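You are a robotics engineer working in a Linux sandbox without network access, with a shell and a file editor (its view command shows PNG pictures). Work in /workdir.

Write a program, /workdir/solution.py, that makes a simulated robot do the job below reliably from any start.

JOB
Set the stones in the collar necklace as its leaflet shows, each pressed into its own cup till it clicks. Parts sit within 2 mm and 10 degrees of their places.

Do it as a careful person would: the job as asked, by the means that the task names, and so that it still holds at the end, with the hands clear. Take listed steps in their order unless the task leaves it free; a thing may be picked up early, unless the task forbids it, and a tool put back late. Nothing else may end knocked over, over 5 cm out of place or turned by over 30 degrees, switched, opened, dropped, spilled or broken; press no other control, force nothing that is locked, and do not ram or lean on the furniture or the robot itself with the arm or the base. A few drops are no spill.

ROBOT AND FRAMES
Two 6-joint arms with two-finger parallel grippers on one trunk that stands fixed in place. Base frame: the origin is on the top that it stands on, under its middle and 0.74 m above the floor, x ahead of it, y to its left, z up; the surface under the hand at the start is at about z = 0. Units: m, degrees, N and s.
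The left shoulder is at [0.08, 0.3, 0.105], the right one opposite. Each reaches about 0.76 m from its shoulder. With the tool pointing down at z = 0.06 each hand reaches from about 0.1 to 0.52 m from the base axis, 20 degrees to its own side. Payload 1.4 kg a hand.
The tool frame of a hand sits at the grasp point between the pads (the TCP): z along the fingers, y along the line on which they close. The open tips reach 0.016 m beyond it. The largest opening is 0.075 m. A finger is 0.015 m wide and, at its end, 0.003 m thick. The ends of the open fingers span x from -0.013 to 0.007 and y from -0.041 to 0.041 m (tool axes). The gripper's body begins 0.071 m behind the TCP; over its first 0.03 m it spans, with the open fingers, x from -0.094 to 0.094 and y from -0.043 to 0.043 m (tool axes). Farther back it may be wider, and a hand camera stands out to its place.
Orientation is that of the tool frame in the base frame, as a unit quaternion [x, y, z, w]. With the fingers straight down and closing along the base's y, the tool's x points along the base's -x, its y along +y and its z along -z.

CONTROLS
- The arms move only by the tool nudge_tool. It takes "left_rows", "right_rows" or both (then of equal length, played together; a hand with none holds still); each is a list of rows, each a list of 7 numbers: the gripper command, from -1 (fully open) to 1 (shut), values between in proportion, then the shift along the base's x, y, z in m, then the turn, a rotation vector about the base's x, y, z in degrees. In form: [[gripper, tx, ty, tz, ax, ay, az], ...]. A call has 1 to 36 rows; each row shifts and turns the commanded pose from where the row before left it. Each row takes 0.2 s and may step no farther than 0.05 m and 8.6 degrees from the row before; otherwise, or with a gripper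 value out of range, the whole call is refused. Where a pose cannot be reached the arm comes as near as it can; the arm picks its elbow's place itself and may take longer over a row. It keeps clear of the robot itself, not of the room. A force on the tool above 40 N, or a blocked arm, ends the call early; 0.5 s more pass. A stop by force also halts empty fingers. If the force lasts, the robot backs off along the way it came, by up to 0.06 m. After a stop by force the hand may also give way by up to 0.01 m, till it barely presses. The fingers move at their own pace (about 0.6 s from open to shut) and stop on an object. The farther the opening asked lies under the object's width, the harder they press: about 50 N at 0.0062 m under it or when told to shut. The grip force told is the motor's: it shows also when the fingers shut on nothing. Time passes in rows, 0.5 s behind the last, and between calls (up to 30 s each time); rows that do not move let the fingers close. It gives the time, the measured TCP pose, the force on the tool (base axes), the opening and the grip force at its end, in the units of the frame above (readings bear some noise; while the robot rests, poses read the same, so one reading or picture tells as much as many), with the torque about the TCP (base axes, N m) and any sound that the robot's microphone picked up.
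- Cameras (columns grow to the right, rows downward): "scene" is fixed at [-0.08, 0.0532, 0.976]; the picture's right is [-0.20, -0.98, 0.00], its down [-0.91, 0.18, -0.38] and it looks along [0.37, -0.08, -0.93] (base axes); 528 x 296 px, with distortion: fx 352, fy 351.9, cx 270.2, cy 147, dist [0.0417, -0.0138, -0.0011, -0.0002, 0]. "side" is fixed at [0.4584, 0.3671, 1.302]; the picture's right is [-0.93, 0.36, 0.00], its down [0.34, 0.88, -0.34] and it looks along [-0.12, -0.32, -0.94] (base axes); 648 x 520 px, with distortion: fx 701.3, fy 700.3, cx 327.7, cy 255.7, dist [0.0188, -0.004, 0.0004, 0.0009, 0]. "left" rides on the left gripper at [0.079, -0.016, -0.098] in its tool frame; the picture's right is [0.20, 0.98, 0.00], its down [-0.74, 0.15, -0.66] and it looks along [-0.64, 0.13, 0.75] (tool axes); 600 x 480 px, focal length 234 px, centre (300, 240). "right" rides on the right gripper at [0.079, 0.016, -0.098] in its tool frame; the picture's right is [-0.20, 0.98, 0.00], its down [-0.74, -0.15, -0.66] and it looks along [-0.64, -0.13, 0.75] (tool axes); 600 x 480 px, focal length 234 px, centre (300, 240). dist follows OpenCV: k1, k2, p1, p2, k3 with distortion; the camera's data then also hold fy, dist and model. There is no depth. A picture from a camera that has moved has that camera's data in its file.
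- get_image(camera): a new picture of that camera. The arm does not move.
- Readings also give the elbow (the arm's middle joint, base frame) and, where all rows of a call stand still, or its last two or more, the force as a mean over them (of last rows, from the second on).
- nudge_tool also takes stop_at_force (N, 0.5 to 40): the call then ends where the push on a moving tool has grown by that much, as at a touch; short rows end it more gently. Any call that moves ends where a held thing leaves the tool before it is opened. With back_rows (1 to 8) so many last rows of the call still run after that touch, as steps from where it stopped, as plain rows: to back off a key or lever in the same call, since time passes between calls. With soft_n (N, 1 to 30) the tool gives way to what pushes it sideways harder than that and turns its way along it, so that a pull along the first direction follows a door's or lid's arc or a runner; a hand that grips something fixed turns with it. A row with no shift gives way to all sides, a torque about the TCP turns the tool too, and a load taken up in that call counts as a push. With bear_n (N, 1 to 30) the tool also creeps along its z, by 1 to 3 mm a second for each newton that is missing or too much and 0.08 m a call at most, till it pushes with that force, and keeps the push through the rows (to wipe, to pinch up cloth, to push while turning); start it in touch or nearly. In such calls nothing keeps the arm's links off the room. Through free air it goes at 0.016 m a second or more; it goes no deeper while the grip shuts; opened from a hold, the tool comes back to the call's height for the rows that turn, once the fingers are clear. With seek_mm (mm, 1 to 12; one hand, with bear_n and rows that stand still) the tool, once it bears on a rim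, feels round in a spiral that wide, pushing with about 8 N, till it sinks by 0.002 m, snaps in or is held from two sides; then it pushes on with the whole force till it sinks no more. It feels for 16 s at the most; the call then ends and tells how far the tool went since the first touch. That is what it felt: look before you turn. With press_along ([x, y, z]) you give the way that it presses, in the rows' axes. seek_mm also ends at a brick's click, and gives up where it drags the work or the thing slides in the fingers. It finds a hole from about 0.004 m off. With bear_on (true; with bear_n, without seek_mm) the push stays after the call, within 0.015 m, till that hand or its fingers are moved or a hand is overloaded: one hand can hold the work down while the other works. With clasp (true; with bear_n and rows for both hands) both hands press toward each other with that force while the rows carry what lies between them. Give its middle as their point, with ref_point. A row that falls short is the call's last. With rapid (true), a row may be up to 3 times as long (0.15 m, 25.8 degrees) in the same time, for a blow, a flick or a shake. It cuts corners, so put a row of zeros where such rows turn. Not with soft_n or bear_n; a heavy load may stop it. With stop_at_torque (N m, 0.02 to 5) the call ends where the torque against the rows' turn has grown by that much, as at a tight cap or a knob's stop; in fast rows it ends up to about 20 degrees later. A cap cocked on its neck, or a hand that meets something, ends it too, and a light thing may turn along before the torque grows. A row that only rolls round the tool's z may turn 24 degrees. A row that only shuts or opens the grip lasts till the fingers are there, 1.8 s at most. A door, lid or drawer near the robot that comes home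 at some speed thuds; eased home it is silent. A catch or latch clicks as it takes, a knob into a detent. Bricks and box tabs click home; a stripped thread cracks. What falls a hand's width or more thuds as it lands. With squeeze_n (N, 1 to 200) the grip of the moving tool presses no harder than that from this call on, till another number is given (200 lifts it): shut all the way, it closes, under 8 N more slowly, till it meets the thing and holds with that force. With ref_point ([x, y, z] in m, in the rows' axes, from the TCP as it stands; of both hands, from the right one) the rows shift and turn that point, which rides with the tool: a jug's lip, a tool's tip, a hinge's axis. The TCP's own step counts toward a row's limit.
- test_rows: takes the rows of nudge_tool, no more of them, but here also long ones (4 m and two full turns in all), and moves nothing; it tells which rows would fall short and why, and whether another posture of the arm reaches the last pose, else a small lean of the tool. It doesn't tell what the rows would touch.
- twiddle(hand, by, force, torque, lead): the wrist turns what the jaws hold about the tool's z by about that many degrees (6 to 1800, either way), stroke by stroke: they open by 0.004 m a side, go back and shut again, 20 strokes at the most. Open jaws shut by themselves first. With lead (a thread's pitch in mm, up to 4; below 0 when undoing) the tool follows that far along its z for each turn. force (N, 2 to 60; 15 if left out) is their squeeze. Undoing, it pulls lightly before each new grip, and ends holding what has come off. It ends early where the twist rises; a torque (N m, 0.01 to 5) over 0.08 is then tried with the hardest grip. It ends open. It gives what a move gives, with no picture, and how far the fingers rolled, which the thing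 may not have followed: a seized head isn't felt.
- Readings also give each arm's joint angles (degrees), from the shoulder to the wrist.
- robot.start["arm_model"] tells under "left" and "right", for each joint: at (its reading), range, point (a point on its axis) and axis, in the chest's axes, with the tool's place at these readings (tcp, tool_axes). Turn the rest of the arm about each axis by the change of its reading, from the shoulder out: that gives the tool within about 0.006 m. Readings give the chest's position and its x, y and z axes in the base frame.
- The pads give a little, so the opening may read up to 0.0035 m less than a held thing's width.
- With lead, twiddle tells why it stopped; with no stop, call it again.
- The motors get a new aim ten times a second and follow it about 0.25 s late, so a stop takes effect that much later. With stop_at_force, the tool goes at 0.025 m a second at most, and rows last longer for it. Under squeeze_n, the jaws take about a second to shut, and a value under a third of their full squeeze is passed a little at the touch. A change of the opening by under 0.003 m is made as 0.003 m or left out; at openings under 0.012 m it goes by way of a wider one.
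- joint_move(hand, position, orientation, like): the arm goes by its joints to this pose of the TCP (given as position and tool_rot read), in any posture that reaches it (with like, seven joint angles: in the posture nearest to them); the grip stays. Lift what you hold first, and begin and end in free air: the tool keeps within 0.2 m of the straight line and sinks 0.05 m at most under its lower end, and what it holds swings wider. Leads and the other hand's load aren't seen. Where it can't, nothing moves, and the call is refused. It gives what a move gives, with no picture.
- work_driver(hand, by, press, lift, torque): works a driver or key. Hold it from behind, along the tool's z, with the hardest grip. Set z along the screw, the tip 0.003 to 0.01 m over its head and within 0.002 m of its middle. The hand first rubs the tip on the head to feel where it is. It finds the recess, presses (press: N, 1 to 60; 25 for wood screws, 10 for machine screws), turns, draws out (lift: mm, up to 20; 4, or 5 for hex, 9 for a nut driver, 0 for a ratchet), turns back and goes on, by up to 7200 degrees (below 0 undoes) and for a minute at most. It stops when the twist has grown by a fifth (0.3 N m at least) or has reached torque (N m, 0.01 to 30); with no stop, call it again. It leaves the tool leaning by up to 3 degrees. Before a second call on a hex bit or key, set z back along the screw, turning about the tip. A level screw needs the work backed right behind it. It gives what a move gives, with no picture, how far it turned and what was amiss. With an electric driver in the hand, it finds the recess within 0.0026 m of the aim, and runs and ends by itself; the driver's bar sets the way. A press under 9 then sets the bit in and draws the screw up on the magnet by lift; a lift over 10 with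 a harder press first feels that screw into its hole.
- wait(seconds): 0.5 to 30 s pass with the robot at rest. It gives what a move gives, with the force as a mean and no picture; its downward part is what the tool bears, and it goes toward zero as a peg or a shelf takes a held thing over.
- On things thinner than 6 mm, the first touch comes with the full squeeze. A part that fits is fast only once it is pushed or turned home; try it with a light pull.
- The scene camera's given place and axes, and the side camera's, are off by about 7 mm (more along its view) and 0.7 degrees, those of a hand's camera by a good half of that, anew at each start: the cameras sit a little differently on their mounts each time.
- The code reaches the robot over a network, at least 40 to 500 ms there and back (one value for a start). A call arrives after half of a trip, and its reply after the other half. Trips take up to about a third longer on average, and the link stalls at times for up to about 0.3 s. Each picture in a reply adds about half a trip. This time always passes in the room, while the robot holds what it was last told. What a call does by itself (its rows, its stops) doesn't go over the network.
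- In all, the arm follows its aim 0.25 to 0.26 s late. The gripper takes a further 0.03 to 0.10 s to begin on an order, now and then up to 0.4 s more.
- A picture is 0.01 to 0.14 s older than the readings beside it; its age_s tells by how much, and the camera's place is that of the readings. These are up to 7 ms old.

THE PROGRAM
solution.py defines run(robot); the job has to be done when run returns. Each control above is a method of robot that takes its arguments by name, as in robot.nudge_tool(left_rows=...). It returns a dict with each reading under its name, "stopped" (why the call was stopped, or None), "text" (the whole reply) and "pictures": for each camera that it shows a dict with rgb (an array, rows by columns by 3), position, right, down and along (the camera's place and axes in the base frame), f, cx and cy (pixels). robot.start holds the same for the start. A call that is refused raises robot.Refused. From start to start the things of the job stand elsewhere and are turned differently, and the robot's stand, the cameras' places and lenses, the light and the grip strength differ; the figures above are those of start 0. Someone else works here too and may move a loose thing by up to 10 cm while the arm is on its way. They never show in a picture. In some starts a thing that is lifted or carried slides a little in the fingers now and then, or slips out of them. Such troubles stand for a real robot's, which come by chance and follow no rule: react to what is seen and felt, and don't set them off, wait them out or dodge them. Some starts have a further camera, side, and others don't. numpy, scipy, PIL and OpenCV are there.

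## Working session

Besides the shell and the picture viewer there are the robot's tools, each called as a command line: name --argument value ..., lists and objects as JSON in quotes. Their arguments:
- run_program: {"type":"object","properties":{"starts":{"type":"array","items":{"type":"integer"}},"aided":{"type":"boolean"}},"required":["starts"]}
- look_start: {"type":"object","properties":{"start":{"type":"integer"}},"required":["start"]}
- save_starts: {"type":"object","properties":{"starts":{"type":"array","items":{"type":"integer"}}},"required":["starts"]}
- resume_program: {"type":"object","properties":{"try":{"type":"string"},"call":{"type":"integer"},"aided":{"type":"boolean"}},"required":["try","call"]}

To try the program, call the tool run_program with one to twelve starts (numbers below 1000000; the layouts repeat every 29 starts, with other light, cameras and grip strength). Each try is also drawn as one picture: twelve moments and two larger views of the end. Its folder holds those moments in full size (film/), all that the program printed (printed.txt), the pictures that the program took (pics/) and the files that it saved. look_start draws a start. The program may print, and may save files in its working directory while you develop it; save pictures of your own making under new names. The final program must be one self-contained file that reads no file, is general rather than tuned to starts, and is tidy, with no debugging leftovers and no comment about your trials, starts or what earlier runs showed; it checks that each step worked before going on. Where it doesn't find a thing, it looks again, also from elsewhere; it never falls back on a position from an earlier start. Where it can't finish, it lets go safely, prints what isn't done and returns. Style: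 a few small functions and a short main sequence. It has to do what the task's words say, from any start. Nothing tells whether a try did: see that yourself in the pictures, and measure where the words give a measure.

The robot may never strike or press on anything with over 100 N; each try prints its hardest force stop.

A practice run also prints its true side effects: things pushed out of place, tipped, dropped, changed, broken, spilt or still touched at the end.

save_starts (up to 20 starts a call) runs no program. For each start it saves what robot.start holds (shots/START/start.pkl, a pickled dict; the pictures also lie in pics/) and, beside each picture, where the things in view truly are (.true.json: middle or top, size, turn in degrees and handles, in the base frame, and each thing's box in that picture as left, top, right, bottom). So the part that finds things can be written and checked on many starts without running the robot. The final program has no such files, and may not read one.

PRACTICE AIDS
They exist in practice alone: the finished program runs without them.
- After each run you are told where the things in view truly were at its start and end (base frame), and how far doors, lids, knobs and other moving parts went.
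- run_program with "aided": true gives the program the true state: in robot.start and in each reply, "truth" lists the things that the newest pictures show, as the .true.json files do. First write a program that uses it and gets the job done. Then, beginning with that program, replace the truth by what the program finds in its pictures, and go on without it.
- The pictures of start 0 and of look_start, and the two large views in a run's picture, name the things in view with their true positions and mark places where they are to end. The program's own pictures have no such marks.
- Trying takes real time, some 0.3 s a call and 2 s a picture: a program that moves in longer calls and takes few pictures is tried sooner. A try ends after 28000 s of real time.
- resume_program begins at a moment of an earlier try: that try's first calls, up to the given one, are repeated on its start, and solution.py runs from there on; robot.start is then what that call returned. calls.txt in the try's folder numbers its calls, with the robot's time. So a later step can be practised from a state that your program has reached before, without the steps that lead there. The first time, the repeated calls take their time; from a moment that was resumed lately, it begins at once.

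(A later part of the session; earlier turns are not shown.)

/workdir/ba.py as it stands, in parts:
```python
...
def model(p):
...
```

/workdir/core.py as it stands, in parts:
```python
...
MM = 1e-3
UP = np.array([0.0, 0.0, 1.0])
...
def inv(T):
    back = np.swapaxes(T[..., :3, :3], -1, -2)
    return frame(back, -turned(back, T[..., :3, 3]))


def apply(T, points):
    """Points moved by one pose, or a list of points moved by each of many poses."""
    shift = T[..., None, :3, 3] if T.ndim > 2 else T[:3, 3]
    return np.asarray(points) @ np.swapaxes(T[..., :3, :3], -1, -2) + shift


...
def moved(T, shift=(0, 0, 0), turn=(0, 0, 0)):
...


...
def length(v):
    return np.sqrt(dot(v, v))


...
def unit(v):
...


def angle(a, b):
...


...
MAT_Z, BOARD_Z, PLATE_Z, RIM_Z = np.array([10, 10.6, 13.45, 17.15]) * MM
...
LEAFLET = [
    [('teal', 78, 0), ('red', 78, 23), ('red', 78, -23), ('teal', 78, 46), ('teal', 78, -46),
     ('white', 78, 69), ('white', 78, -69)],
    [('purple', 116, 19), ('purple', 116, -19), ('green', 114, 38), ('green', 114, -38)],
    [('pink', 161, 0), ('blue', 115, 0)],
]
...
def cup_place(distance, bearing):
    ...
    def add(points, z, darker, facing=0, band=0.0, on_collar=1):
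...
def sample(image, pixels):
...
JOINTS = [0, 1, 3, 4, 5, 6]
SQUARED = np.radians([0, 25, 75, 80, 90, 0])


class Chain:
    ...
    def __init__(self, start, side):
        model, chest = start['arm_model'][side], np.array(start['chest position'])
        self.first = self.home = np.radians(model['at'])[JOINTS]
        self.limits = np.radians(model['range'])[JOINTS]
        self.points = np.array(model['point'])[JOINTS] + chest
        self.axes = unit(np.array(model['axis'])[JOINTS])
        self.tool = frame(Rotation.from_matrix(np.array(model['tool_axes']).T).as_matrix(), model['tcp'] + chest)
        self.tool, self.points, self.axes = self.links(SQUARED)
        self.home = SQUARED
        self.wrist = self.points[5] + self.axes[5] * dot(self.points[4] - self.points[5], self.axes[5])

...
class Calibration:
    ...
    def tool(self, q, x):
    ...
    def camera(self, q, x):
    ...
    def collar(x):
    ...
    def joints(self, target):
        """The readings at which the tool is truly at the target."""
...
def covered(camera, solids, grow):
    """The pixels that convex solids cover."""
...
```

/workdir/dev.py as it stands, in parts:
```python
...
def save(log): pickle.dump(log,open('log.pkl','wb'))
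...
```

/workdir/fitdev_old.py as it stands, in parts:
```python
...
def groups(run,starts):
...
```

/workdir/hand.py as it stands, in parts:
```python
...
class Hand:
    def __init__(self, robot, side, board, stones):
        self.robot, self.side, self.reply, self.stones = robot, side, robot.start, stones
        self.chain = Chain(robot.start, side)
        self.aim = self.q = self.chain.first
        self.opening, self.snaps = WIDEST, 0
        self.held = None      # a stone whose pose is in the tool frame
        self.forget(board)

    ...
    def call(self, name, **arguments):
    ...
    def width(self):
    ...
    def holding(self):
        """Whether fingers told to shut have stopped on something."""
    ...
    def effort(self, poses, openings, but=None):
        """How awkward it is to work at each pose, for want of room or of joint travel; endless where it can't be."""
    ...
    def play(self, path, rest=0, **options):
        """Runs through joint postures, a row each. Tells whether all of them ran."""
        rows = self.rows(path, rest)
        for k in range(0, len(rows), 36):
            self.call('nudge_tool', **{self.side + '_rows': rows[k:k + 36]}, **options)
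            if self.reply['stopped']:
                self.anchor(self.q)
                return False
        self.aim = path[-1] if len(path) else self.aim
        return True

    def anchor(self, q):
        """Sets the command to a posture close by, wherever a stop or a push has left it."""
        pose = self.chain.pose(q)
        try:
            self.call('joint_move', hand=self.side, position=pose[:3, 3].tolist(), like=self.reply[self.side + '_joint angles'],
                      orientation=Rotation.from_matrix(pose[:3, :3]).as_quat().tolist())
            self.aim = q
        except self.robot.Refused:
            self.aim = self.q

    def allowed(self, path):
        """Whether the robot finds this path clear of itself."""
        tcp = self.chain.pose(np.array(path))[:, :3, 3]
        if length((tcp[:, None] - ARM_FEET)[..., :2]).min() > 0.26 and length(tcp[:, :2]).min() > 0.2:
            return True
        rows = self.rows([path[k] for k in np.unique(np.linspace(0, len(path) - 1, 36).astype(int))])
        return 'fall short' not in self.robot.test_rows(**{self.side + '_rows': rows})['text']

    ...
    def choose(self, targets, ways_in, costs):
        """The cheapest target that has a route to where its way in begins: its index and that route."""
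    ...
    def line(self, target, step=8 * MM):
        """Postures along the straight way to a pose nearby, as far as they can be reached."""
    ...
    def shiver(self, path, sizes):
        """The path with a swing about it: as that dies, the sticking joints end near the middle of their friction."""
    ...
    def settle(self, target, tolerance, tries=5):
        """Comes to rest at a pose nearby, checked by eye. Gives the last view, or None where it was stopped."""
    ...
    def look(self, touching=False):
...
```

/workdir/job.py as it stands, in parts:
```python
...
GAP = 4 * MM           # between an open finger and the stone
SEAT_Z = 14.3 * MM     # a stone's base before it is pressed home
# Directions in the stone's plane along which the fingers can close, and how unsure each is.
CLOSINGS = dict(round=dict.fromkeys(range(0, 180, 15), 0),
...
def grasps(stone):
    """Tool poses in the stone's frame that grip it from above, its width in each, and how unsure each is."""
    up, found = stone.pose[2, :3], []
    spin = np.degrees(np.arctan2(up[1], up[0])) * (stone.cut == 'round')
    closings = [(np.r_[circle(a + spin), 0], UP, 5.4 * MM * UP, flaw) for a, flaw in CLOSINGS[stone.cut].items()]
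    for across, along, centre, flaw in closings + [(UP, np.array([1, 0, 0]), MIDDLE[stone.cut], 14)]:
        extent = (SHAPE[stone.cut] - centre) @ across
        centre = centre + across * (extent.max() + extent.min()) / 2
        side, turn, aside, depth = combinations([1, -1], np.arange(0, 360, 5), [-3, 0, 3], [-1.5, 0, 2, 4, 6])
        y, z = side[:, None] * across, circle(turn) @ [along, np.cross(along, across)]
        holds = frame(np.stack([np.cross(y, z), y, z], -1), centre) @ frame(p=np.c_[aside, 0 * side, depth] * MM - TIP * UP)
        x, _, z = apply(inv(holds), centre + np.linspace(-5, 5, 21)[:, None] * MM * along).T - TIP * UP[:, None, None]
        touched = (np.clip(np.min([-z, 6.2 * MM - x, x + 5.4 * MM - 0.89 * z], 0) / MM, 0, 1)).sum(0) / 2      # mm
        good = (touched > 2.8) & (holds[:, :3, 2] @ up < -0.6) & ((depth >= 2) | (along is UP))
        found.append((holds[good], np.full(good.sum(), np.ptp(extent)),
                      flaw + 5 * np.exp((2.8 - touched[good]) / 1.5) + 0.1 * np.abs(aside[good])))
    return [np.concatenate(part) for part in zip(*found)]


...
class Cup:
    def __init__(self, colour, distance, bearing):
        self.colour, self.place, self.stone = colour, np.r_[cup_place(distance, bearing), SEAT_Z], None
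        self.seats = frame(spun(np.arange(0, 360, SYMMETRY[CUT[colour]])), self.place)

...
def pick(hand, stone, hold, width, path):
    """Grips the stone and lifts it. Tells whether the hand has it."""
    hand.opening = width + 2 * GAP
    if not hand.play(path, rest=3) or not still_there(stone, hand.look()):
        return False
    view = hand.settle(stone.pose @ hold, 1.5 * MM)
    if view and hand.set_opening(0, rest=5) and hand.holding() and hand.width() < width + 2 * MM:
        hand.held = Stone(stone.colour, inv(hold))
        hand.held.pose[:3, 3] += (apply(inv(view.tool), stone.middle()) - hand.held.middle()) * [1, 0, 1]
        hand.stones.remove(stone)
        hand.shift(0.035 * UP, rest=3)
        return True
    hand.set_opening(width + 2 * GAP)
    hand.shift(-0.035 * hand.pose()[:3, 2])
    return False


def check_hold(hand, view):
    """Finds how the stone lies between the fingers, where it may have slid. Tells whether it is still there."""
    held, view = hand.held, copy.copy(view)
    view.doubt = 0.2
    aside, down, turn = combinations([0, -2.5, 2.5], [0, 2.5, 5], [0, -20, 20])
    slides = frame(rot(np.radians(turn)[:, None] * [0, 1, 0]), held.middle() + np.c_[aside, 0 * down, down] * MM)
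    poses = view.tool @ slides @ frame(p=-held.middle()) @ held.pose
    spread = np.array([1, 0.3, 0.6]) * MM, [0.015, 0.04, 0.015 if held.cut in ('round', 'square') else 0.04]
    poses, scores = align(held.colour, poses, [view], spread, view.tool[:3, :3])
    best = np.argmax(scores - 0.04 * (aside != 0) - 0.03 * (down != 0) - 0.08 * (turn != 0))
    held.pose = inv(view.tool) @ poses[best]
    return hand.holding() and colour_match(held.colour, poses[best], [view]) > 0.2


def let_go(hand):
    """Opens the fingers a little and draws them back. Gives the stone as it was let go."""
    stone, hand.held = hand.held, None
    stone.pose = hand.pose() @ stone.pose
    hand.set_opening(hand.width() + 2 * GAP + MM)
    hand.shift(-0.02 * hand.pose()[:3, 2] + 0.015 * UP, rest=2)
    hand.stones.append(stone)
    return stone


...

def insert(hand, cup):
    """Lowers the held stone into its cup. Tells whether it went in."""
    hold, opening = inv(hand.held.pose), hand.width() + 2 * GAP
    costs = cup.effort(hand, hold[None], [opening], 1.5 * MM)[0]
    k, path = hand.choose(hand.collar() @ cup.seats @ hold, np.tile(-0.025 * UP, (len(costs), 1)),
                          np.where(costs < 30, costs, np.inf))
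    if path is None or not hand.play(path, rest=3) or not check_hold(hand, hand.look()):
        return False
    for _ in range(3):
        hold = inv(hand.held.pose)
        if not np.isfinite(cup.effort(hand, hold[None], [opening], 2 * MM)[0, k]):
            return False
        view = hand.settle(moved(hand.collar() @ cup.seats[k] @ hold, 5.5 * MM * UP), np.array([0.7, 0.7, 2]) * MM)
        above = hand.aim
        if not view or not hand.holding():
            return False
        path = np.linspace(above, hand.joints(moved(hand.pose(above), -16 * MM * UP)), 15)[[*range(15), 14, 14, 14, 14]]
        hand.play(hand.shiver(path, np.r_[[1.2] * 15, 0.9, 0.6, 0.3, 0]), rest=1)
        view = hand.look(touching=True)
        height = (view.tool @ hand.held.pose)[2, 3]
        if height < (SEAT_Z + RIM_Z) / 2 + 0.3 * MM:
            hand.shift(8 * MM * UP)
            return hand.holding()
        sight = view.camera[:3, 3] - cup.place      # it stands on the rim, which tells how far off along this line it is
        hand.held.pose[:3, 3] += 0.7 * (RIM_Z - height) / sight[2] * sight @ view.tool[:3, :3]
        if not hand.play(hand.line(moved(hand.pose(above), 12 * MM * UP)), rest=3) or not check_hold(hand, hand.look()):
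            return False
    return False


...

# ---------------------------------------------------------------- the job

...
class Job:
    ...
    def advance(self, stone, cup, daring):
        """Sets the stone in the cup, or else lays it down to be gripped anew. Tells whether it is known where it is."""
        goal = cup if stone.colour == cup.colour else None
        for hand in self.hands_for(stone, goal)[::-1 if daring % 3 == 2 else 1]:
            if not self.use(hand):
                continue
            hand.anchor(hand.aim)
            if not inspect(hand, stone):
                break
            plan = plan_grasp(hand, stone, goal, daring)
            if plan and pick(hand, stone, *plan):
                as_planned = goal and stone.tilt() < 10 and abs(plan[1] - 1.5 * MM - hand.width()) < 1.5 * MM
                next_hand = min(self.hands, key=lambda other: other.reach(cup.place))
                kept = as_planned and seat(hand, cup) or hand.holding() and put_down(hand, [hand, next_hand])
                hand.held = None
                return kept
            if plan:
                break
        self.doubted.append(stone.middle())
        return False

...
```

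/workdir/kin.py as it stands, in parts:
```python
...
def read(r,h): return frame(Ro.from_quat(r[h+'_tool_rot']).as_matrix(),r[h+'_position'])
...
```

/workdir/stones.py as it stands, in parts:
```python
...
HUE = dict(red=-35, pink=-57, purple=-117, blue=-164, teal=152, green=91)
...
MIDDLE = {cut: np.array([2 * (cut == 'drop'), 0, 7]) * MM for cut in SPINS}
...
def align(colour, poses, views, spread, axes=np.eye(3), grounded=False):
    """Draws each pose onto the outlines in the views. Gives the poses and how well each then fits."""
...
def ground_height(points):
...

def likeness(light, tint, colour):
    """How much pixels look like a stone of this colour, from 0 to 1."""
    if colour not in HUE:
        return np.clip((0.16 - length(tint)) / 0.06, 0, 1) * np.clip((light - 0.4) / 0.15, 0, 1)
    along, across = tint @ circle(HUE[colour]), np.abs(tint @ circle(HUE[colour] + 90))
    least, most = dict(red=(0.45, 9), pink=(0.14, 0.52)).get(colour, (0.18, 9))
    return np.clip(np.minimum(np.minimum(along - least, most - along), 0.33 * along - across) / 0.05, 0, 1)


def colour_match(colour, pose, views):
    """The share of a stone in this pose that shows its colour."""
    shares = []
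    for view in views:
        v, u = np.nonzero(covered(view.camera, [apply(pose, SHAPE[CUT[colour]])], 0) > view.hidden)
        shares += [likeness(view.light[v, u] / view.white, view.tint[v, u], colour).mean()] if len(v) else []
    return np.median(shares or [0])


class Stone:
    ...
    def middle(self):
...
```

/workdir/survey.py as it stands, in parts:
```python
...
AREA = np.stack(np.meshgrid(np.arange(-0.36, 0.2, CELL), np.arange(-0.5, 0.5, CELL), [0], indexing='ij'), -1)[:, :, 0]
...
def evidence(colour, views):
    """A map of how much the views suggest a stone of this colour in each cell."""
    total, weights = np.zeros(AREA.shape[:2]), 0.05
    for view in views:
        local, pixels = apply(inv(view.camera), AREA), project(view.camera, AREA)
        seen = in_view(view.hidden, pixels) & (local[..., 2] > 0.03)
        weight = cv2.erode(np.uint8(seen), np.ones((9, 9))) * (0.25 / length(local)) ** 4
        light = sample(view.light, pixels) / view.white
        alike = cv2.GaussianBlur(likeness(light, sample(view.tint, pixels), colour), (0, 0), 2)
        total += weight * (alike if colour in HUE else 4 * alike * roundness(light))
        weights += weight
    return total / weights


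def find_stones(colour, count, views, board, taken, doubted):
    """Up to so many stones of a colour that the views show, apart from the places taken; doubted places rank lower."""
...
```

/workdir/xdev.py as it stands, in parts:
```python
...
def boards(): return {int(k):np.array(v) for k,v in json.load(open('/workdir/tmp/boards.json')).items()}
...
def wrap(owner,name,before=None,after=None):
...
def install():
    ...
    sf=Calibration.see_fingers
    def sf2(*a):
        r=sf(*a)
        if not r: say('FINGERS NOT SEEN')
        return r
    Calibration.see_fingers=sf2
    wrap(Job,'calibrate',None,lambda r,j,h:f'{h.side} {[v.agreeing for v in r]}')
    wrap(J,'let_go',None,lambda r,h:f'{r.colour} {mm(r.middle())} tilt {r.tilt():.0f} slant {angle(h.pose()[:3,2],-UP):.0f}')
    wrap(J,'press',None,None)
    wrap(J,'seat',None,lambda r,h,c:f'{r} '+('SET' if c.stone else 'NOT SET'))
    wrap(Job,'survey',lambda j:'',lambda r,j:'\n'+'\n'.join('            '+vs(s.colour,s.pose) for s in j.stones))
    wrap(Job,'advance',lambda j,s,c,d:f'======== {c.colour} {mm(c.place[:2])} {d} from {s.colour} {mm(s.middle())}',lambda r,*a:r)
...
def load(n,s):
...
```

```bash
cd /workdir && f(){ awk -v a=$2 -v b=$3 '{n=substr($2,2)+0; if(n>=a&&n<=b)print}' runs/017_start$1/log.txt | grep -v "settle\| look " | cut -c1-220; echo; }; f 32 70 100; f 36 277 299; f 41 832 850; f 31 405 434; f 31 1498 1518; f 45 631 663
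```

```text
   112 #70   survey: 
   112 #70   advance ======== teal [-16.   0.] 0 from teal [151.  -60.6   7.8]
   142 #78       fit_stone: [(29, 36), (30, 37), (31, 335)] score 0.35 lead 0.01 match 0.78 teal [150.7 -61.6   7.9] tilt 7 yaw 0 | true[0. 1. 0.] tilt 0 yaw -75
   147 #82       fit_stone: [(29, 36), (30, 37), (31, 335), (32, 134), (33, 83)] score 0.35 lead 0.04 match 0.72 teal [150.9 -61.3   7.7] tilt 5 yaw 5 | true[0. 0. 0.] tilt 0 yaw -75
   147 #82     inspect: right True
   147 #82     plan_grasp: reach 0.47 slant 14 lean 3 w 16.0 tip [3.  0.1 5.9] q [32. 44. 66. 54. 91. 27.]
   152 #84       still_there: True 34 48 teal [150.9 -63.1   7.6] tilt 5 yaw 5 | true[0. 2. 0.] tilt 0 yaw -75
   164 #89       shut 0.014
   166 #90     pick: True width 0.014 held [ 2.1  0.  14.8]
   166 #90       insert cup [-16.    0.   14.3] collar [0.1 0.2]
   170 #92         check_hold: True 37 324 held [ 2.2 -0.1 14.5] axis [0.15, 0.0, -0.99] F [6.6, 6.4, 1.8] base [-13.1  -1.   36.7] teal [-13.   -3.2  43.8] tilt 18 yaw 89 | true[ 0.  0. -1.] tilt 5 yaw 10
   170 #92       insert: False
   170 #92     seat: False NOT SET
   170 #92     put_down 
   170 #93       check_hold: True 38 324 held [ 2.3 -0.2 14.4] axis [0.14, 0.0, -0.99] F [6.6, 6.4, 1.8] base [-13.   -1.1  36.9] teal [-13.   -3.3  43.9] tilt 17 yaw 89 | true[ 0.  0. -1.] tilt 5 yaw 10
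   188 #100      let_go: teal [ -20.7 -139.4   19.6] tilt 0 slant 9
   188 #100  advance: True
   188 #100  advance ======== teal [-16.   0.] 0 from teal [ -20.7 -139.4   19.6]

   540 #283      fit_stone: [(96, 222), (97, 122), (98, 137)] score 0.51 lead 0.12 match 0.86 red [ -20.2 -139.    18.4] tilt 2 yaw -5 | true[ 0. -1. -0.] tilt 0 yaw 30
   540 #283    inspect: right True
   540 #283    plan_grasp: reach 0.29 slant 2 lean -0 w 15.9 tip [0.  0.  5.4] q [ 51.   7. 119.  52.  93. -84.]
   546 #285      still_there: True 99 233 red [ -20.9 -138.9   18.5] tilt 2 yaw -5 | true[ 1. -1. -0.] tilt 0 yaw 30
   553 #288      shut 0.0141
   555 #289    pick: True width 0.0141 held [-0.5  0.  13.2]
   555 #289      insert cup [ -9.8 -30.5  14.3] collar [-0.9 -0.5]
   559 #291        check_hold: True 101 340 held [ 0.9 -0.2 13.5] axis [0.34, 0.0, -0.94] F [-2.3, -4.9, -0.8] base [ -6. -33.  42.] red [ -8.  -34.7  49. ] tilt 20 yaw -102 | true[ 1. -0.  0.] tilt 3 yaw -68
   559 #291      insert: False
   559 #291    seat: False NOT SET
   559 #291    put_down 
   559 #292      check_hold: True 102 345 held [ 1.  -0.2 13.5] axis [0.34, 0.01, -0.94] F [-2.3, -4.9, -0.8] base [ -6.  -33.1  42. ] red [ -8.  -34.8  49. ] tilt 20 yaw -103 | true[ 1. -0.  0.] tilt 3 yaw -68
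   576 #299      let_go: red [   2.2 -160.    20.1] tilt 1 slant 20
   576 #299  advance: True
   576 #299  advance ======== red [ -9.8 -30.5] 0 from red [   2.2 -160.    20.1]

  1648 #839      fit_stone: [(300, 181), (301, 255), (302, 161)] score 0.53 lead 0.19 match 0.98 teal [-104.  -143.9   18.4] tilt 1 yaw 5 | true[ 1.  2. -0.] tilt 0 yaw 176
  1648 #839    inspect: right True
  1648 #840    plan_grasp: reach 0.27 slant 6 lean -0 w 16.0 tip [-0.  -0.   5.4] q [ 55.  10. 117.  57.  94. -65.]
  1655 #842      still_there: True 303 248 teal [-104.6 -143.6   18.5] tilt 1 yaw 5 | true[ 2.  2. -0.] tilt 0 yaw 176
  1662 #845      shut 0.015
  1664 #846    pick: True width 0.015 held [ 0.7 -0.  13.2]
  1664 #846      insert cup [ 7.8 56.1 14.3] collar [-0.2  0.5]
  1667 #848        check_hold: True 305 302 held [ 2.   0.  13.5] axis [0.4, 0.0, -0.92] F [-4.4, -8.5, -2.5] base [ 8.5 53.1 43.3] teal [10.7 52.3 50.3] tilt 18 yaw 46 | true[-1.  4. -0.] tilt 1 yaw -145
  1667 #848      insert: False
  1667 #848    seat: False NOT SET
  1667 #848    put_down 
  1667 #849      check_hold: True 306 299 held [ 2.1  0.  13.4] axis [0.39, 0.0, -0.92] F [-4.4, -8.5, -2.5] base [ 8.6 53.1 43.3] teal [10.7 52.3 50.4] tilt 18 yaw 46 | true[-1.  4. -0.] tilt 1 yaw -145

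   816 #414      fit_stone: [(141, 116), (142, 36), (143, 92)] score 0.44 lead 0.11 match 0.77 teal [ 148.3 -108.8    7.7] tilt 4 yaw 6 | true[1. 1. 0.] tilt 0 yaw -19
   816 #414    inspect: right True
   816 #414    plan_grasp: reach 0.48 slant 12 lean -4 w 15.9 tip [ 2.9 -0.5  5.9] q [23. 53. 49. 68. 99. 20.]
   821 #416      still_there: True 144 49 teal [ 148.6 -109.7    7.7] tilt 4 yaw 6 | true[0. 2. 0.] tilt 0 yaw -19
   836 #423      shut 0.0143
   838 #424    pick: True width 0.0143 held [ 2.5 -0.  12.9]
   838 #424      insert cup [  7.8 -56.1  14.3] collar [0.9 1. ]
   840 #426        check_hold: True 148 362 held [ 2.7 -0.1 13. ] axis [0.18, 0.0, -0.98] F [4.6, 5.0, 1.5] base [ 12.2 -55.7  37.6] teal [  9.8 -56.4  44.6] tilt 20 yaw 30 | true[ 1.  1. -1.] tilt 2 yaw 3
   840 #426      insert: False
   840 #426    seat: False NOT SET
   840 #426    put_down 
   840 #427      check_hold: True 149 365 held [ 2.7 -0.2 13. ] axis [0.18, 0.0, -0.98] F [4.6, 5.0, 1.5] base [ 12.3 -55.9  37.6] teal [  9.9 -56.6  44.6] tilt 19 yaw 30 | true[ 1.  2. -1.] tilt 2 yaw 3
   856 #434      let_go: teal [ -38.6 -140.1   19.2] tilt 1 slant 11
   856 #434  advance: True
   856 #434  advance ======== teal [  7.8 -56.1] 0 from teal [ -38.6 -140.1   19.2]

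  2580 #1504     fit_stone: [(517, 121), (518, 123), (519, 53)] score 0.70 lead 0.27 match 0.64 white [-102.6  141.3   18.2] tilt 1 yaw 4 | true[ 2.  2. -0.] tilt 0 yaw -13
  2580 #1504   inspect: left True
  2580 #1505   plan_grasp: reach 0.27 slant 1 lean 0 w 15.9 tip [ 0.  -0.   3.4] q [ 39.  14. 112.  58.  87.   3.]
  2586 #1507     still_there: True 520 245 white [-102.4  141.1   18.4] tilt 1 yaw 4 | true[ 1.  2. -0.] tilt 0 yaw -13
  2592 #1510     shut 0.0142
  2595 #1511   pick: True width 0.0142 held [-0.4  0.  11. ]
  2595 #1511     insert cup [ 34.  -72.8  14.3] collar [0.9 0.5]
  2595 #1511     insert: False
  2595 #1511   seat: False NOT SET
  2595 #1511   put_down 
  2595 #1512     check_hold: True 522 237 held [-0.3  0.  10.6] axis [-0.02, -0.0, -1.0] F [0.3, 0.5, -2.4] base [-103.   142.4   41.5] white [-102.6  142.2   48.9] tilt 3 yaw 4 | true[ 2.  2. -1.] tilt 1 yaw -14
  2606 #1518     let_go: white [-99.1 140.4  18.5] tilt 0 slant 2
  2606 #1518 advance: True
  2606 #1518 advance ======== white [ 34.  -72.8] 0 from white [-99.1 140.4  18.5]

  1222 #638      oracle no (row 7: the arm would meet the other arm; short by 0.002 m and 7.0 deg
  1222 #639      oracle no (row 19: the arm would meet the robot's body; short by 0.014 m and 2.0
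  1226 #643      oracle no (row 3: the arm would meet the robot's body; short by 0.008 m and 4.0 
  1226 #644      oracle no (row 6: the arm would meet the robot's body; short by 0.012 m and 1.0 
  1226 #645      oracle no (row 8: the arm would meet the robot's body; short by 0.014 m and 1.0 
  1226 #646      oracle no (row 12: the arm would meet the robot's body; short by 0.013 m and 1.0
  1233 #649      fit_stone: [(232, 61), (233, 25), (234, 56)] score 0.41 lead 0.06 match 0.60 purple [-179.6  149.2    7.7] tilt 7 yaw -65 | true[-3.  4. -1.] tilt 0 yaw -65
  1233 #649    inspect: right True
  1233 #650    plan_grasp: reach 0.54 slant 32 lean 6 w 17.0 tip [-1.8 -1.8  6.9] q [69. 60. 49. 63. 57. 88.]
  1235 #652      still_there: True 235 53 purple [-180.6  149.2    7.5] tilt 6 yaw -65 | true[-2.  4. -0.] tilt 0 yaw -65
  1242 #655      shut 0.0161
  1244 #656    pick: True width 0.0161 held [-2.7 -0.  15. ]
  1244 #656      insert cup [-47.7  37.8  14.3] collar [ 0.6 -0.7]
  1244 #656      insert: False
  1244 #656    seat: False NOT SET
  1244 #656    put_down 
  1244 #657      check_hold: True 237 36 held [-4.2  0.  19.9] axis [0.51, 0.0, -0.86] F [-2.1, -4.8, -2.0] base [-181.8  150.3   25.8] purple [-182.   149.6   33.1] tilt 5 yaw -65 | true[-3.  3.  4.] tilt 0 yaw -65
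  1256 #663      let_go: purple [ -98.6 -140.    18.5] tilt 0 slant 31
  1256 #663  advance: True
  1256 #663  advance ======== purple [-47.7  37.8] 0 from purple [ -98.6 -140.    18.5]
```

```bash
cd /workdir && for f in core stones survey hand job xdev; do cp $f.py tmp/${f}_v2.py; done
python - <<'E'
import re
def sub(path,a,b,count=1):
    s=open(path).read(); assert a in s,(path,a[:60]); open(path,'w').write(s.replace(a,b,count))
def between(path,start,end,new):
    s=open(path).read(); i=s.index(start); j=s.index(end,i); open(path,'w').write(s[:i]+new+s[j:])

sub('core.py',"""        self.limits = np.radians(model['range'])[JOINTS]
""","""        self.limits = np.radians(model['range'])[JOINTS]
        self.limits[0] = np.clip(self.limits[0], -FARTHEST_SWING, FARTHEST_SWING)
""")
sub('core.py',"""SQUARED = np.radians([0, 25, 75, 80, 90, 0])
""","""SQUARED = np.radians([0, 25, 75, 80, 90, 0])
FARTHEST_SWING = np.radians(105)      # what stands behind the arms is not known
""")
sub('hand.py',"""                self.anchor(self.q)
                return False
""","""                self.aim = self.q
                return False
""")
between('hand.py',"    def anchor(self, q):","    def allowed",'''    def anchor(self):
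        """In free air, brings the robot's command back in step with the aim, after stops and pushes."""
        pose = self.chain.pose(self.aim)
        try:
            self.call('joint_move', hand=self.side, position=pose[:3, 3].tolist(), like=self.reply[self.side + '_joint angles'],
                      orientation=Rotation.from_matrix(pose[:3, :3]).as_quat().tolist())
        except self.robot.Refused:
            self.aim = self.q

    def press(self):
        """Presses down, harder and harder, till something clicks; then eases off."""
        snaps = self.snaps
        for force in (10, 16, 23, 30):
            if self.snaps > snaps or not self.play([], rest=12, bear_n=force, press_along=[0, 0, -1]):
                break
        self.play([], rest=18, bear_n=1, press_along=[0, 0, -1])
        self.aim = self.q

''')
sub('job.py',"SEAT_Z = 14.3 * MM     # a stone's base before it is pressed home\n","LOOSE_Z = 14.3 * MM    # a stone's base in its cup before it is pressed home\n")
sub('job.py',"[-3, 0, 3], [-1.5, 0, 2, 4, 6])","[-3, 0, 3], [-1.7, -0.8, 0.5, 2, 4, 6])")
sub('job.py',"np.r_[cup_place(distance, bearing), SEAT_Z]","np.r_[cup_place(distance, bearing), PLATE_Z]")
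between('job.py',"def check_hold(","def let_go",'''def check_hold(hand, view):
    """Finds how the stone lies between the fingers, where it may have slid. Tells whether it is still there."""
    held, view = hand.held, copy.copy(view)
    view.doubt = 0.2
    across = unit(np.cross(view.camera[:3, 3] - apply(view.tool, held.middle()), view.tool[:3, 1]))
    slides = np.array([0, -2, 2, -4, 4]) * MM
    spread = np.array([1, 0.3, 0.6]) * MM, [0.015, 0.02, 0.015 if held.cut in ('round', 'square') else 0.04]
    poses, scores = align(held.colour, moved(view.tool @ held.pose, slides[:, None] * across), [view], spread, view.tool[:3, :3])
    held.pose = inv(view.tool) @ poses[np.argmax(scores - 15 * np.abs(slides))]
    return hand.holding()


''')
between('job.py',"def insert(","# ---------------------------------------------------------------- the job",'''def touch_down(hand):
    """Lowers the hand till the stone bears lightly on what is under it. Gives the view from there."""
    path = np.linspace(hand.aim, hand.joints(moved(hand.pose(hand.aim), -16 * MM * UP)), 15)[[*range(15), 14, 14, 14, 14]]
    hand.play(hand.shiver(path, np.r_[[1.2] * 15, 0.9, 0.6, 0.3, 0]), rest=1)
    return hand.look(touching=True)


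def insert(hand, cup):
    """Lowers the held stone into its cup and presses it home. Tells whether it clicked."""
    hold, opening, snaps = inv(hand.held.pose), hand.width() + 2 * GAP, hand.snaps
    costs = cup.effort(hand, hold[None], [opening], MM)[0]
    k, path = hand.choose(hand.collar() @ cup.seats @ hold, np.tile(-0.025 * UP, (len(costs), 1)),
                          np.where(costs < 30, costs, np.inf))
    if path is None or not hand.play(path, rest=3):
        return False
    for attempt in range(3):
        view = hand.look()
        if not check_hold(hand, view) or view.agreeing < 60:
            break
        hold = inv(hand.held.pose)
        if np.isinf(cup.effort(hand, hold[None], [opening], 2 * MM)[0, k]):
            break
        above = moved(hand.collar() @ cup.seats[k] @ hold, 6.3 * MM * UP)
        if not hand.settle(above, np.array([0.7, 0.7, 2]) * MM) or not hand.holding():
            break
        view = touch_down(hand)
        height, sight = (view.tool @ hand.held.pose)[2, 3], view.camera[:3, 3] - cup.place
        if height < (LOOSE_Z + RIM_Z) / 2 + (0.4 + 0.7 * attempt) * MM:
            hand.press()
        else:      # it stands on the rim, which tells how far off along the line of sight it is
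            hand.held.pose[:3, 3] += 0.7 * (RIM_Z - height) / sight[2] * sight @ view.tool[:3, :3]
        if hand.snaps > snaps:
            return True
        hand.play(hand.line(moved(above, 0.02 * UP)), rest=3)
        hand.anchor()
    return False


def seat(hand, cup):
    """Sets the held stone in the cup and lets go of it. Tells whether that worked."""
    if not insert(hand, cup):
        return False
    cup.stone, seats = let_go(hand), hand.collar() @ cup.seats
    cup.stone.pose = seats[np.argmin(angle(seats[:, :3, 0], cup.stone.pose[:3, 0]))]
    hand.anchor()
    return True


''')
sub('job.py',"hand.anchor(hand.aim)","hand.anchor()")
sub('job.py',"view = hand.settle(stone.pose @ hold, 1.5 * MM)","view = hand.settle(stone.pose @ hold, np.array([1.5, 1.5, 1.1]) * MM)")
sub('xdev.py',"    wrap(J,'press',None,None)\n","    wrap(Hand,'press',None,None)\n")
E
cat > tmp/wstat.py <<'E'
"white fits in inspect: true vs false"
import sys; sys.path.insert(0,'/workdir')
from xdev import *
def feats(pose,views):
    out=[]
    for v in views:
        m=covered(v.camera,[apply(pose,SHAPE['round'])],0); ring=(cv2.dilate(m,np.ones((15,15),np.uint8))>cv2.dilate(m,np.ones((5,5),np.uint8)))&(v.hidden==0)
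        a=m>v.hidden
        if a.sum()<10: continue
        out.append([np.median(v.light[a])/v.white,np.median(v.light[a])/np.median(v.light[ring]),np.median(length(v.tint[a])),np.median(length(v.tint[a]-np.median(v.tint[ring],0)))])
    return np.median(out,0) if out else np.zeros(4)
rows=[]
for s in (31,32,33,36,41,45,51,57):
    V,E=load(17,s)
    for e in E:
        if e['kind']=='fit' and e['colour']=='white':
            p=apply(e['pose'],MIDDLE['round']); b=boards()[s%29]
            d=min([length(np.array(t['centre'])-b-p) for t in e['truth'] if t['name'].startswith('white round')]+[9])
            vs_=[view(V[i]) for i in e['views']]
            rows.append([s,e['views'][0],d<0.012,ground_height(p)*1e3,e['score'],*feats(e['pose'],vs_),*(p+b)[:2]])
np.save('tmp/wstat.npy',np.array(rows,float))
np.set_printoptions(precision=2)
R=np.array(rows,float)
for name,m in (('true table',(R[:,2]==1)&(R[:,3]==0)),('true mat',(R[:,2]==1)&(R[:,3]>0)),('false',R[:,2]==0)):
    print(name,m.sum()); print(np.percentile(R[m][:,4:9],[0,5,50,95,100],axis=0))
print(R[R[:,2]==0][:,[0,1,4,5,6,7,9,10]][::2])
E
python tmp/wstat.py
```

```text
true table 7
[[0.4  0.55 0.95 0.01 0.01]
 [0.41 0.61 0.99 0.02 0.01]
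 [0.45 0.76 1.15 0.03 0.01]
 [0.51 0.85 1.16 0.03 0.02]
 [0.53 0.85 1.16 0.04 0.02]]
true mat 112
[[0.28 0.3  1.26 0.01 0.04]
 [0.54 0.34 1.49 0.02 0.07]
 [0.68 0.56 2.72 0.03 0.08]
 [0.78 0.76 4.   0.06 0.36]
 [0.79 0.89 4.3  0.07 0.37]]
false 62
[[0.07 0.1  0.41 0.01 0.  ]
 [0.08 0.24 0.84 0.01 0.  ]
 [0.22 0.6  1.01 0.02 0.01]
 [0.29 0.93 1.11 0.36 0.33]
 [0.3  0.95 1.18 0.51 0.5 ]]
[[  31.    481.      0.22    0.3     0.41    0.02    0.03    0.39]
 [  31.    733.      0.24    0.56    0.99    0.01    0.02   -0.33]
 [  36.    365.      0.21    0.78    0.99    0.01    0.01   -0.36]
 [  36.    394.      0.13    0.54    0.96    0.02   -0.03    0.38]
 [  36.    422.      0.27    0.49    1.04    0.36    0.32   -0.25]
 [  36.    451.      0.29    0.1     0.82    0.03    0.05   -0.35]
 [  36.    483.      0.22    0.5     1.05    0.03    0.34   -0.24]
 [  36.    512.      0.12    0.56    0.99    0.02   -0.03    0.38]
 [  36.    541.      0.26    0.66    1.03    0.02    0.48    0.23]
 [  36.    570.      0.21    0.64    0.96    0.01    0.47   -0.17]
 [  41.    624.      0.23    0.43    0.92    0.03    0.32   -0.39]
 [  41.    680.      0.08    0.89    1.02    0.01    0.32    0.49]
 [  41.    733.      0.23    0.71    1.04    0.01    0.02    0.36]
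 [  41.    785.      0.2     0.44    0.94    0.03    0.37   -0.39]
 [  41.    865.      0.08    0.91    1.02    0.01    0.34    0.49]
 [  41.    893.      0.09    0.92    1.02    0.01    0.34    0.49]
 [  41.    922.      0.29    0.15    0.84    0.18    0.22   -0.06]
 [  41.    950.      0.29    0.65    1.1     0.01    0.11    0.33]
 [  41.    979.      0.28    0.48    1.12    0.51    0.5     0.23]
 [  51.    930.      0.25    0.46    0.89    0.03    0.53    0.24]
 [  51.   1168.      0.23    0.62    1.09    0.01    0.26    0.3 ]
 [  57.    168.      0.13    0.59    1.01    0.01    0.31   -0.52]
 [  57.    223.      0.16    0.92    1.02    0.01    0.26   -0.52]
 [  57.    251.      0.07    0.27    0.9     0.07    0.29   -0.37]
 [  57.    307.      0.21    0.86    1.02    0.01    0.29   -0.52]
 [  57.    336.      0.19    0.3     0.91    0.07    0.32   -0.37]
 [  57.    364.      0.21    0.31    0.85    0.07    0.29   -0.37]
 [  57.    393.      0.1     0.79    1.02    0.01   -0.02   -0.38]
 [  57.    420.      0.22    0.71    1.08    0.02    0.25   -0.39]
 [  57.    448.      0.13    0.87    1.04    0.02    0.      0.36]
 [  57.    475.      0.23    0.71    0.91    0.35    0.26   -0.41]]
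```

```bash
cd /workdir && cat > tmp/ed.py <<'E'
def sub(path,a,b,count=1):
    s=open(path).read(); assert a in s,(path,a[:60]); open(path,'w').write(s.replace(a,b,count))
def between(path,start,end,new):
    s=open(path).read(); i=s.index(start); j=s.index(end,i) if end else len(s); open(path,'w').write(s[:i]+new+s[j:])
E
python - <<'E'
import sys; sys.path.insert(0,'tmp')
from ed import *
sub('stones.py','def likeness(light, tint, colour):','def likeness(tint, colour):')
sub('stones.py',"np.clip((0.16 - length(tint)) / 0.06, 0, 1) * np.clip((light - 0.4) / 0.15, 0, 1)","np.clip((0.17 - length(tint)) / 0.06, 0, 1)")
sub('stones.py',"likeness(view.light[v, u] / view.white, view.tint[v, u], colour)","likeness(view.tint[v, u], colour)")
sub('survey.py',"""        alike = cv2.GaussianBlur(likeness(light, sample(view.tint, pixels), colour), (0, 0), 2)
""","""        alike = likeness(sample(view.tint, pixels), colour) * (1 if colour in HUE else np.clip((light - 0.27) / 0.15, 0, 1))
        alike = cv2.GaussianBlur(alike, (0, 0), 2)
""")
E
cat > tmp/sv.py <<'E'
"survey candidates for white"
import sys; sys.path.insert(0,'/workdir')
from xdev import *
import survey as SV
np.set_printoptions(precision=2)
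run=int(sys.argv[1])
for s in map(int,sys.argv[2].split(',')):
    V,E=load(run,s); groups=[]; last=-9; b=boards()[s%29]
    for i,e in V.items():
        if 'survey' in e['stack'] and e['path']:
            if i-last>6 or (groups and groups[-1][-1]['side']=='right' and e['side']=='left'): groups.append([])
            groups[-1].append(e); last=i
    seen=set()
    for g in groups:
        T={}
        for e in g:
            for t in e['truth']:
                if 'round stone' in t['name'] or 'stone' in t['name']: T[(t['name'],tuple(np.round(t['centre'],2)))]=t
        P={k:np.array(t['centre'])-b for k,t in T.items()}
        incup=lambda p,c: any(length(p[:2]-cup_place(d,a))<0.006 for cc,d,a in sum(LEAFLET,[]) if cc==c)
        whites=[P[k] for k in T if k[0].startswith('white') and not incup(P[k],'white')]
        key=tuple(sorted(tuple(np.round(w,2)) for w in whites))
        if not whites or sum(k==key for k,_ in seen)>=int(sys.argv[3]): continue
        seen.add((key,g[0]['id']))
        views=[view(e) for e in g]
        taken=[P[k] for k in T if not any(P[k] is w for w in whites)]
        log=[]; f=SV.fit_stone
        def spy(c,place,near,r): 
            out=f(c,place,near,r); log.append((place,out,colour_match(c,out[0],near))); return out
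        SV.fit_stone=spy; H=SV.evidence('white',views); ev=SV.evidence; SV.evidence=lambda *a:H.copy()
        found=find_stones('white',len(whites),views,g[-1]['board'],taken,[]); SV.fit_stone=f; SV.evidence=ev
        ok=sum(any(length((st.middle()-w)[:2])<0.012 for st in found) for w in whites)
        o=[]
        for place,(pose,sc,_),m in log:
            h=H[np.unravel_index(np.argmin(length(AREA-place)),H.shape)]; p=apply(pose,MIDDLE['round'])
            tr=any(length((p-w)[:2])<0.012 for w in whites)
            if tr or sc>0.24: o.append(f"{'*' if tr else ''}{'T' if ground_height(p)==0 else 'M'}({(p+b)[0]:.2f},{(p+b)[1]:.2f}) h{h:.2f} s{sc:.2f}"+(f' m{m:.1f}' if m<.9 else ''))
        print(s,g[0]['id'],f'{ok}/{len(whites)}',' | '.join(o),flush=True)
E
(python tmp/sv.py 17 31,32,33,36 2 > tmp/sv1.txt 2>&1 & python tmp/sv.py 17 41,45,51,57 2 > tmp/sv2.txt 2>&1; wait); cat tmp/sv1.txt tmp/sv2.txt | cut -c1-230
```

```text
31 3 2/2 *M(0.30,-0.26) h2.06 s0.73 | *M(0.39,-0.15) h1.50 s0.74 | T(0.04,-0.20) h0.29 s0.34 | M(0.24,-0.27) h0.26 s0.35 | T(0.02,0.34) h0.23 s0.34 | *M(0.30,-0.26) h0.22 s0.41 | T(0.01,-0.34) h0.18 s0.35
31 184 1/1 *M(0.30,-0.26) h2.12 s0.74 | T(0.09,-0.21) h0.38 s0.36 | T(0.01,-0.39) h0.22 s0.49 | T(0.01,0.35) h0.22 s0.40 | T(0.04,-0.21) h0.19 s0.32
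31 212 1/1 *M(0.30,-0.26) h2.30 s0.74 | T(0.01,0.34) h0.45 s0.36 | T(0.04,-0.21) h0.33 s0.34 | M(0.24,-0.27) h0.24 s0.27 | T(0.04,-0.35) h0.22 s0.36
31 351 1/1 *M(0.30,0.13) h1.93 s0.73 | T(0.03,-0.34) h0.34 s0.34 | M(0.24,-0.26) h0.27 s0.25 | T(0.04,-0.21) h0.26 s0.35 | M(0.48,0.23) h0.25 s0.31
31 397 1/1 *M(0.31,0.13) h2.02 s0.71 | T(0.02,-0.34) h0.54 s0.33 | T(0.02,0.34) h0.30 s0.36 | T(0.04,-0.21) h0.23 s0.33 | T(0.02,0.38) h0.22 s0.48 | M(0.24,-0.26) h0.20 s0.26 | T(0.01,0.39) h0.18 s0.37
31 486 1/1 *M(0.42,0.12) h1.73 s0.63 | T(0.01,-0.35) h0.44 s0.37 | T(0.04,-0.21) h0.30 s0.34 | T(0.01,0.36) h0.23 s0.35 | T(0.09,-0.21) h0.21 s0.33
31 527 1/1 *M(0.26,0.12) h2.05 s0.69 | T(0.02,-0.33) h0.34 s0.35 | M(0.48,0.23) h0.17 s0.30 | M(0.22,0.19) h0.15 s0.33 m0.1
31 554 1/1 *M(0.26,0.12) h1.82 s0.71 | T(0.01,-0.34) h0.54 s0.45 | T(0.28,-0.43) h0.48 s0.26 | M(0.23,0.23) h0.25 s0.27 m0.9 | T(0.01,0.39) h0.21 s0.41
32 3 2/2 *M(0.23,-0.14) h2.00 s0.75 | *M(0.30,-0.18) h1.92 s0.78 | T(0.01,-0.34) h0.33 s0.31 | T(0.45,-0.02) h0.20 s0.34 m0.6 | T(0.47,0.26) h0.19 s0.30 m0.4 | T(0.46,-0.05) h0.18 s0.28
32 261 1/1 *M(0.31,-0.13) h1.63 s0.74 | T(-0.02,0.36) h0.38 s0.32 | T(0.34,0.29) h0.32 s0.25 m0.8 | T(0.01,-0.34) h0.24 s0.32 | M(0.44,-0.22) h0.19 s0.36
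32 288 1/1 *M(0.31,-0.13) h1.68 s0.78 | M(0.17,0.19) h0.33 s0.41 m0.1 | M(0.44,-0.22) h0.22 s0.30 | T(0.02,-0.35) h0.21 s0.27 | M(0.43,0.28) h0.19 s0.32
33 3 2/2 *M(0.35,-0.28) h1.77 s0.82 | *T(0.26,-0.38) h0.78 s0.41 | T(0.01,-0.35) h0.25 s0.38 | T(0.01,0.34) h0.17 s0.29
33 113 2/2 *M(0.35,-0.28) h1.65 s0.83 | *T(0.26,-0.38) h1.61 s0.44 m0.8 | T(0.26,-0.44) h0.31 s0.31 | T(0.35,-0.33) h0.30 s0.25 | T(0.29,-0.45) h0.26 s0.26 | T(0.43,0.20) h0.23 s0.31 m0.7 | T(0.21,-0.46) h0.20 s0.27
33 262 1/1 *M(0.35,-0.21) h1.39 s0.79 | T(0.29,-0.34) h0.37 s0.27 m0.9 | T(0.27,-0.34) h0.25 s0.25
33 316 1/1 *M(0.35,-0.21) h1.33 s0.80 | T(-0.03,0.35) h0.31 s0.46 | M(0.44,-0.32) h0.30 s0.32 m0.8 | T(0.29,-0.33) h0.25 s0.29 m0.9
36 3 1/2 *M(0.42,-0.12) h1.75 s0.72 | T(0.17,0.28) h0.26 s0.31 m0.6 | T(0.01,-0.34) h0.25 s0.30
36 126 1/2 *M(0.42,-0.12) h1.80 s0.71 | T(0.02,-0.34) h0.40 s0.28 | T(0.31,-0.24) h0.39 s0.25 | T(0.04,0.35) h0.32 s0.31 | M(0.43,-0.22) h0.21 s0.30
36 239 1/2 *M(0.37,0.25) h2.45 s0.77 | T(0.02,-0.34) h0.41 s0.28 | T(-0.02,-0.36) h0.37 s0.32 | M(0.43,0.28) h0.33 s0.28 | T(0.38,-0.38) h0.28 s0.26 | T(0.37,0.29) h0.26 s0.25 m0.8 | T(0.48,0.23) h0.21 s0.34
36 267 1/2 *M(0.37,0.25) h2.09 s0.79 | T(-0.00,0.38) h0.41 s0.34 | T(0.01,-0.34) h0.40 s0.31 | T(0.33,-0.23) h0.26 s0.29 m0.7 | T(0.48,-0.19) h0.25 s0.24 | M(0.43,0.28) h0.24 s0.28 | T(0.10,-0.34) h0.24 s0.25 | T(0.31,-0.24) h0.19
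36 370 0/1 T(0.37,-0.39) h0.92 s0.25 | T(-0.02,0.36) h0.43 s0.36 m0.8 | T(0.01,-0.34) h0.18 s0.30 | T(0.02,0.36) h0.17 s0.29
36 399 0/1 T(0.33,-0.23) h0.24 s0.28 m0.7 | M(0.43,-0.22) h0.23 s0.30 | M(0.43,0.28) h0.20 s0.24 m0.9 | T(0.04,0.35) h0.19 s0.31 | T(0.31,-0.24) h0.16 s0.26
36 615 1/1 *M(0.33,-0.13) h1.91 s0.72 | T(0.01,-0.35) h0.24 s0.35 | T(0.02,0.34) h0.22 s0.32 | T(0.17,0.28) h0.19 s0.27 m0.8 | T(0.01,-0.34) h0.15 s0.29 | M(0.44,-0.22) h0.15 s0.31
41 3 2/2 *T(0.36,-0.28) h1.19 s0.35 | T(0.34,-0.39) h0.70 s0.25 | *M(0.49,-0.16) h0.56 s0.56 | M(0.24,0.28) h0.26 s0.30 | T(0.02,0.34) h0.25 s0.34 | T(0.50,0.21) h0.24 s0.28 m0.9 | T(0.32,0.49) h0.18 s0.27
41 130 2/2 *T(0.35,-0.28) h1.33 s0.36 | *M(0.49,-0.16) h1.31 s0.59 | T(0.21,-0.07) h0.31 s0.27 | M(0.23,-0.21) h0.23 s0.33 m0.9 | T(0.01,0.35) h0.21 s0.38
41 393 2/2 *M(0.26,-0.11) h1.49 s0.70 | *T(0.35,-0.28) h1.36 s0.33 | T(0.05,0.20) h0.33 s0.29 | T(0.55,-0.19) h0.33 s0.28 | M(0.23,0.27) h0.28 s0.29 | M(0.24,-0.22) h0.23 s0.27 | T(0.11,0.34) h0.22 s0.24
41 420 2/2 *M(0.26,-0.11) h1.89 s0.66 | *T(0.35,-0.28) h1.26 s0.33 | T(0.34,-0.39) h0.62 s0.26 | M(0.24,-0.22) h0.34 s0.35 m0.9 | M(0.24,0.27) h0.33 s0.26 | T(0.35,-0.39) h0.27 s0.24 | T(0.09,-0.38) h0.22 s0.25
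41 479 2/2 *M(0.25,-0.11) h1.77 s0.67 | *M(0.29,-0.11) h1.38 s0.71 | T(0.34,-0.39) h0.84 s0.26 | T(0.02,0.39) h0.20 s0.25 | T(0.02,0.36) h0.19 s0.38 | T(0.32,0.49) h0.16 s0.29
41 530 2/2 *M(0.32,0.20) h1.72 s0.64 | *M(0.25,-0.11) h1.70 s0.74 | T(0.45,-0.24) h0.36 s0.28 m0.7 | M(0.24,-0.22) h0.28 s0.33 | T(0.37,-0.39) h0.28 s0.27
41 557 2/2 *M(0.32,0.20) h1.83 s0.65 | *M(0.25,-0.11) h1.79 s0.69 | T(0.32,-0.39) h0.75 s0.26 | T(0.02,0.34) h0.64 s0.31 | T(0.48,-0.23) h0.25 s0.24 m0.8 | T(0.02,0.33) h0.21 s0.32 | T(0.33,-0.39) h0.21 s0.25 | T(0.51,0.23) h0.19 
41 588 2/2 *M(0.32,0.21) h2.11 s0.70 | *M(0.25,-0.11) h1.74 s0.70 | T(0.32,-0.39) h1.23 s0.27 | T(0.55,-0.19) h0.25 s0.27 | T(0.21,-0.07) h0.22 s0.27
41 629 1/1 *M(0.25,-0.11) h1.72 s0.76 | T(0.48,-0.24) h0.30 s0.27 | T(0.01,0.34) h0.24 s0.35 | T(0.40,0.29) h0.23 s0.25
41 656 1/1 *M(0.25,-0.11) h1.75 s0.71 | T(0.32,-0.39) h0.41 s0.26 | M(0.48,0.28) h0.25 s0.26 | T(0.01,0.35) h0.21 s0.33 | T(0.32,0.49) h0.20 s0.31
45 3 2/2 *M(0.31,-0.16) h1.92 s0.75 | *M(0.42,-0.11) h1.85 s0.75 | T(0.02,-0.34) h0.35 s0.32 | T(0.34,-0.34) h0.24 s0.27 | T(0.47,-0.35) h0.16 s0.27 | M(0.43,0.31) h0.15 s0.37 m0.3
45 197 1/1 *M(0.37,0.30) h1.76 s0.74 | T(0.02,-0.34) h0.45 s0.31 | T(-0.03,0.34) h0.38 s0.32 | T(-0.01,-0.37) h0.30 s0.35 | T(-0.01,-0.09) h0.23 s0.31
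51 3 2/2 *M(0.29,-0.13) h2.03 s0.73 | *M(0.43,-0.09) h1.30 s0.71 | T(0.03,-0.35) h0.45 s0.34 | T(0.27,0.31) h0.32 s0.34 m0.6 | M(0.24,0.27) h0.29 s0.25
51 93 2/2 *M(0.29,-0.13) h1.84 s0.69 | *M(0.43,-0.09) h1.27 s0.70 | M(0.27,0.29) h0.48 s0.33 m0.5 | T(0.04,-0.20) h0.44 s0.39 | M(0.24,0.28) h0.28 s0.25 | T(0.34,0.29) h0.22 s0.24 | T(0.54,-0.19) h0.20 s0.26
51 627 2/2 *M(0.29,-0.13) h2.01 s0.71 | *M(0.34,-0.11) h1.80 s0.70 | T(0.35,-0.39) h0.84 s0.27 | M(0.24,0.27) h0.22 s0.29 | M(0.29,0.28) h0.21 s0.25 | T(0.01,-0.36) h0.20 s0.41
51 654 2/2 *M(0.29,-0.13) h2.09 s0.77 | *M(0.34,-0.11) h2.02 s0.71 | T(0.53,0.23) h0.28 s0.35 | T(0.08,0.39) h0.19 s0.27 | T(0.26,0.32) h0.19 s0.46 m0.3 | M(0.24,-0.21) h0.17 s0.26 m0.9
51 788 2/2 *M(0.29,-0.13) h1.93 s0.73 | *M(0.30,0.17) h1.79 s0.72 | M(0.24,-0.22) h0.29 s0.24 | T(0.25,0.31) h0.28 s0.37 m0.4
51 825 2/2 *M(0.33,0.26) h2.19 s0.74 | *M(0.29,-0.13) h2.04 s0.74 | T(0.00,-0.39) h0.27 s0.45 | T(0.22,-0.13) h0.25 s0.29 m0.9 | T(0.01,-0.35) h0.24 s0.36 | M(0.24,-0.22) h0.16 s0.31
51 875 1/1 *M(0.40,0.10) h0.72 s0.67 m0.8 | T(0.28,0.29) h0.26 s0.27 | T(0.08,-0.39) h0.21 s0.30
51 906 1/1 *M(0.40,0.10) h0.87 s0.63 m0.8 | T(0.27,0.30) h0.28 s0.30 | T(0.25,0.32) h0.24 s0.41 m0.2 | T(0.53,0.23) h0.20 s0.35
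51 971 1/1 *M(0.31,-0.15) h1.80 s0.73 | T(0.27,0.30) h0.36 s0.29 m0.7 | M(0.24,-0.22) h0.17 s0.28 | T(0.21,-0.11) h0.15 s0.31 m0.9
51 999 1/1 *M(0.31,-0.15) h1.38 s0.67 | T(0.02,-0.40) h0.27 s0.33 | T(0.27,0.31) h0.21 s0.32 m0.6
51 1045 1/1 *M(0.32,-0.15) h2.07 s0.71 | T(0.28,0.30) h0.26 s0.25
57 3 2/2 *M(0.35,-0.33) h1.77 s0.75 | *T(0.12,-0.32) h1.02 s0.54 | T(-0.01,-0.37) h0.42 s0.32 | T(0.25,-0.41) h0.36 s0.30 m0.3 | T(0.29,-0.38) h0.31 s0.30 | T(0.21,-0.51) h0.25 s0.24 | T(0.29,-0.50) h0.24 s0.31
57 118 1/1 *T(0.13,-0.32) h1.19 s0.50 | T(-0.00,-0.37) h0.47 s0.31 | T(0.29,-0.38) h0.36 s0.26 m0.9 | T(0.27,-0.50) h0.29 s0.31 | T(0.09,0.21) h0.27 s0.35 | T(0.19,0.18) h0.27 s0.36 m0.1 | T(0.24,-0.40) h0.25 s0.29
57 145 1/1 *T(0.13,-0.32) h1.32 s0.49 | T(0.09,0.21) h0.49 s0.35 | T(0.21,-0.50) h0.32 s0.25 | T(0.29,-0.38) h0.28 s0.29 | T(0.25,-0.41) h0.26 s0.27 m0.4 | T(0.30,-0.51) h0.26 s0.31
```

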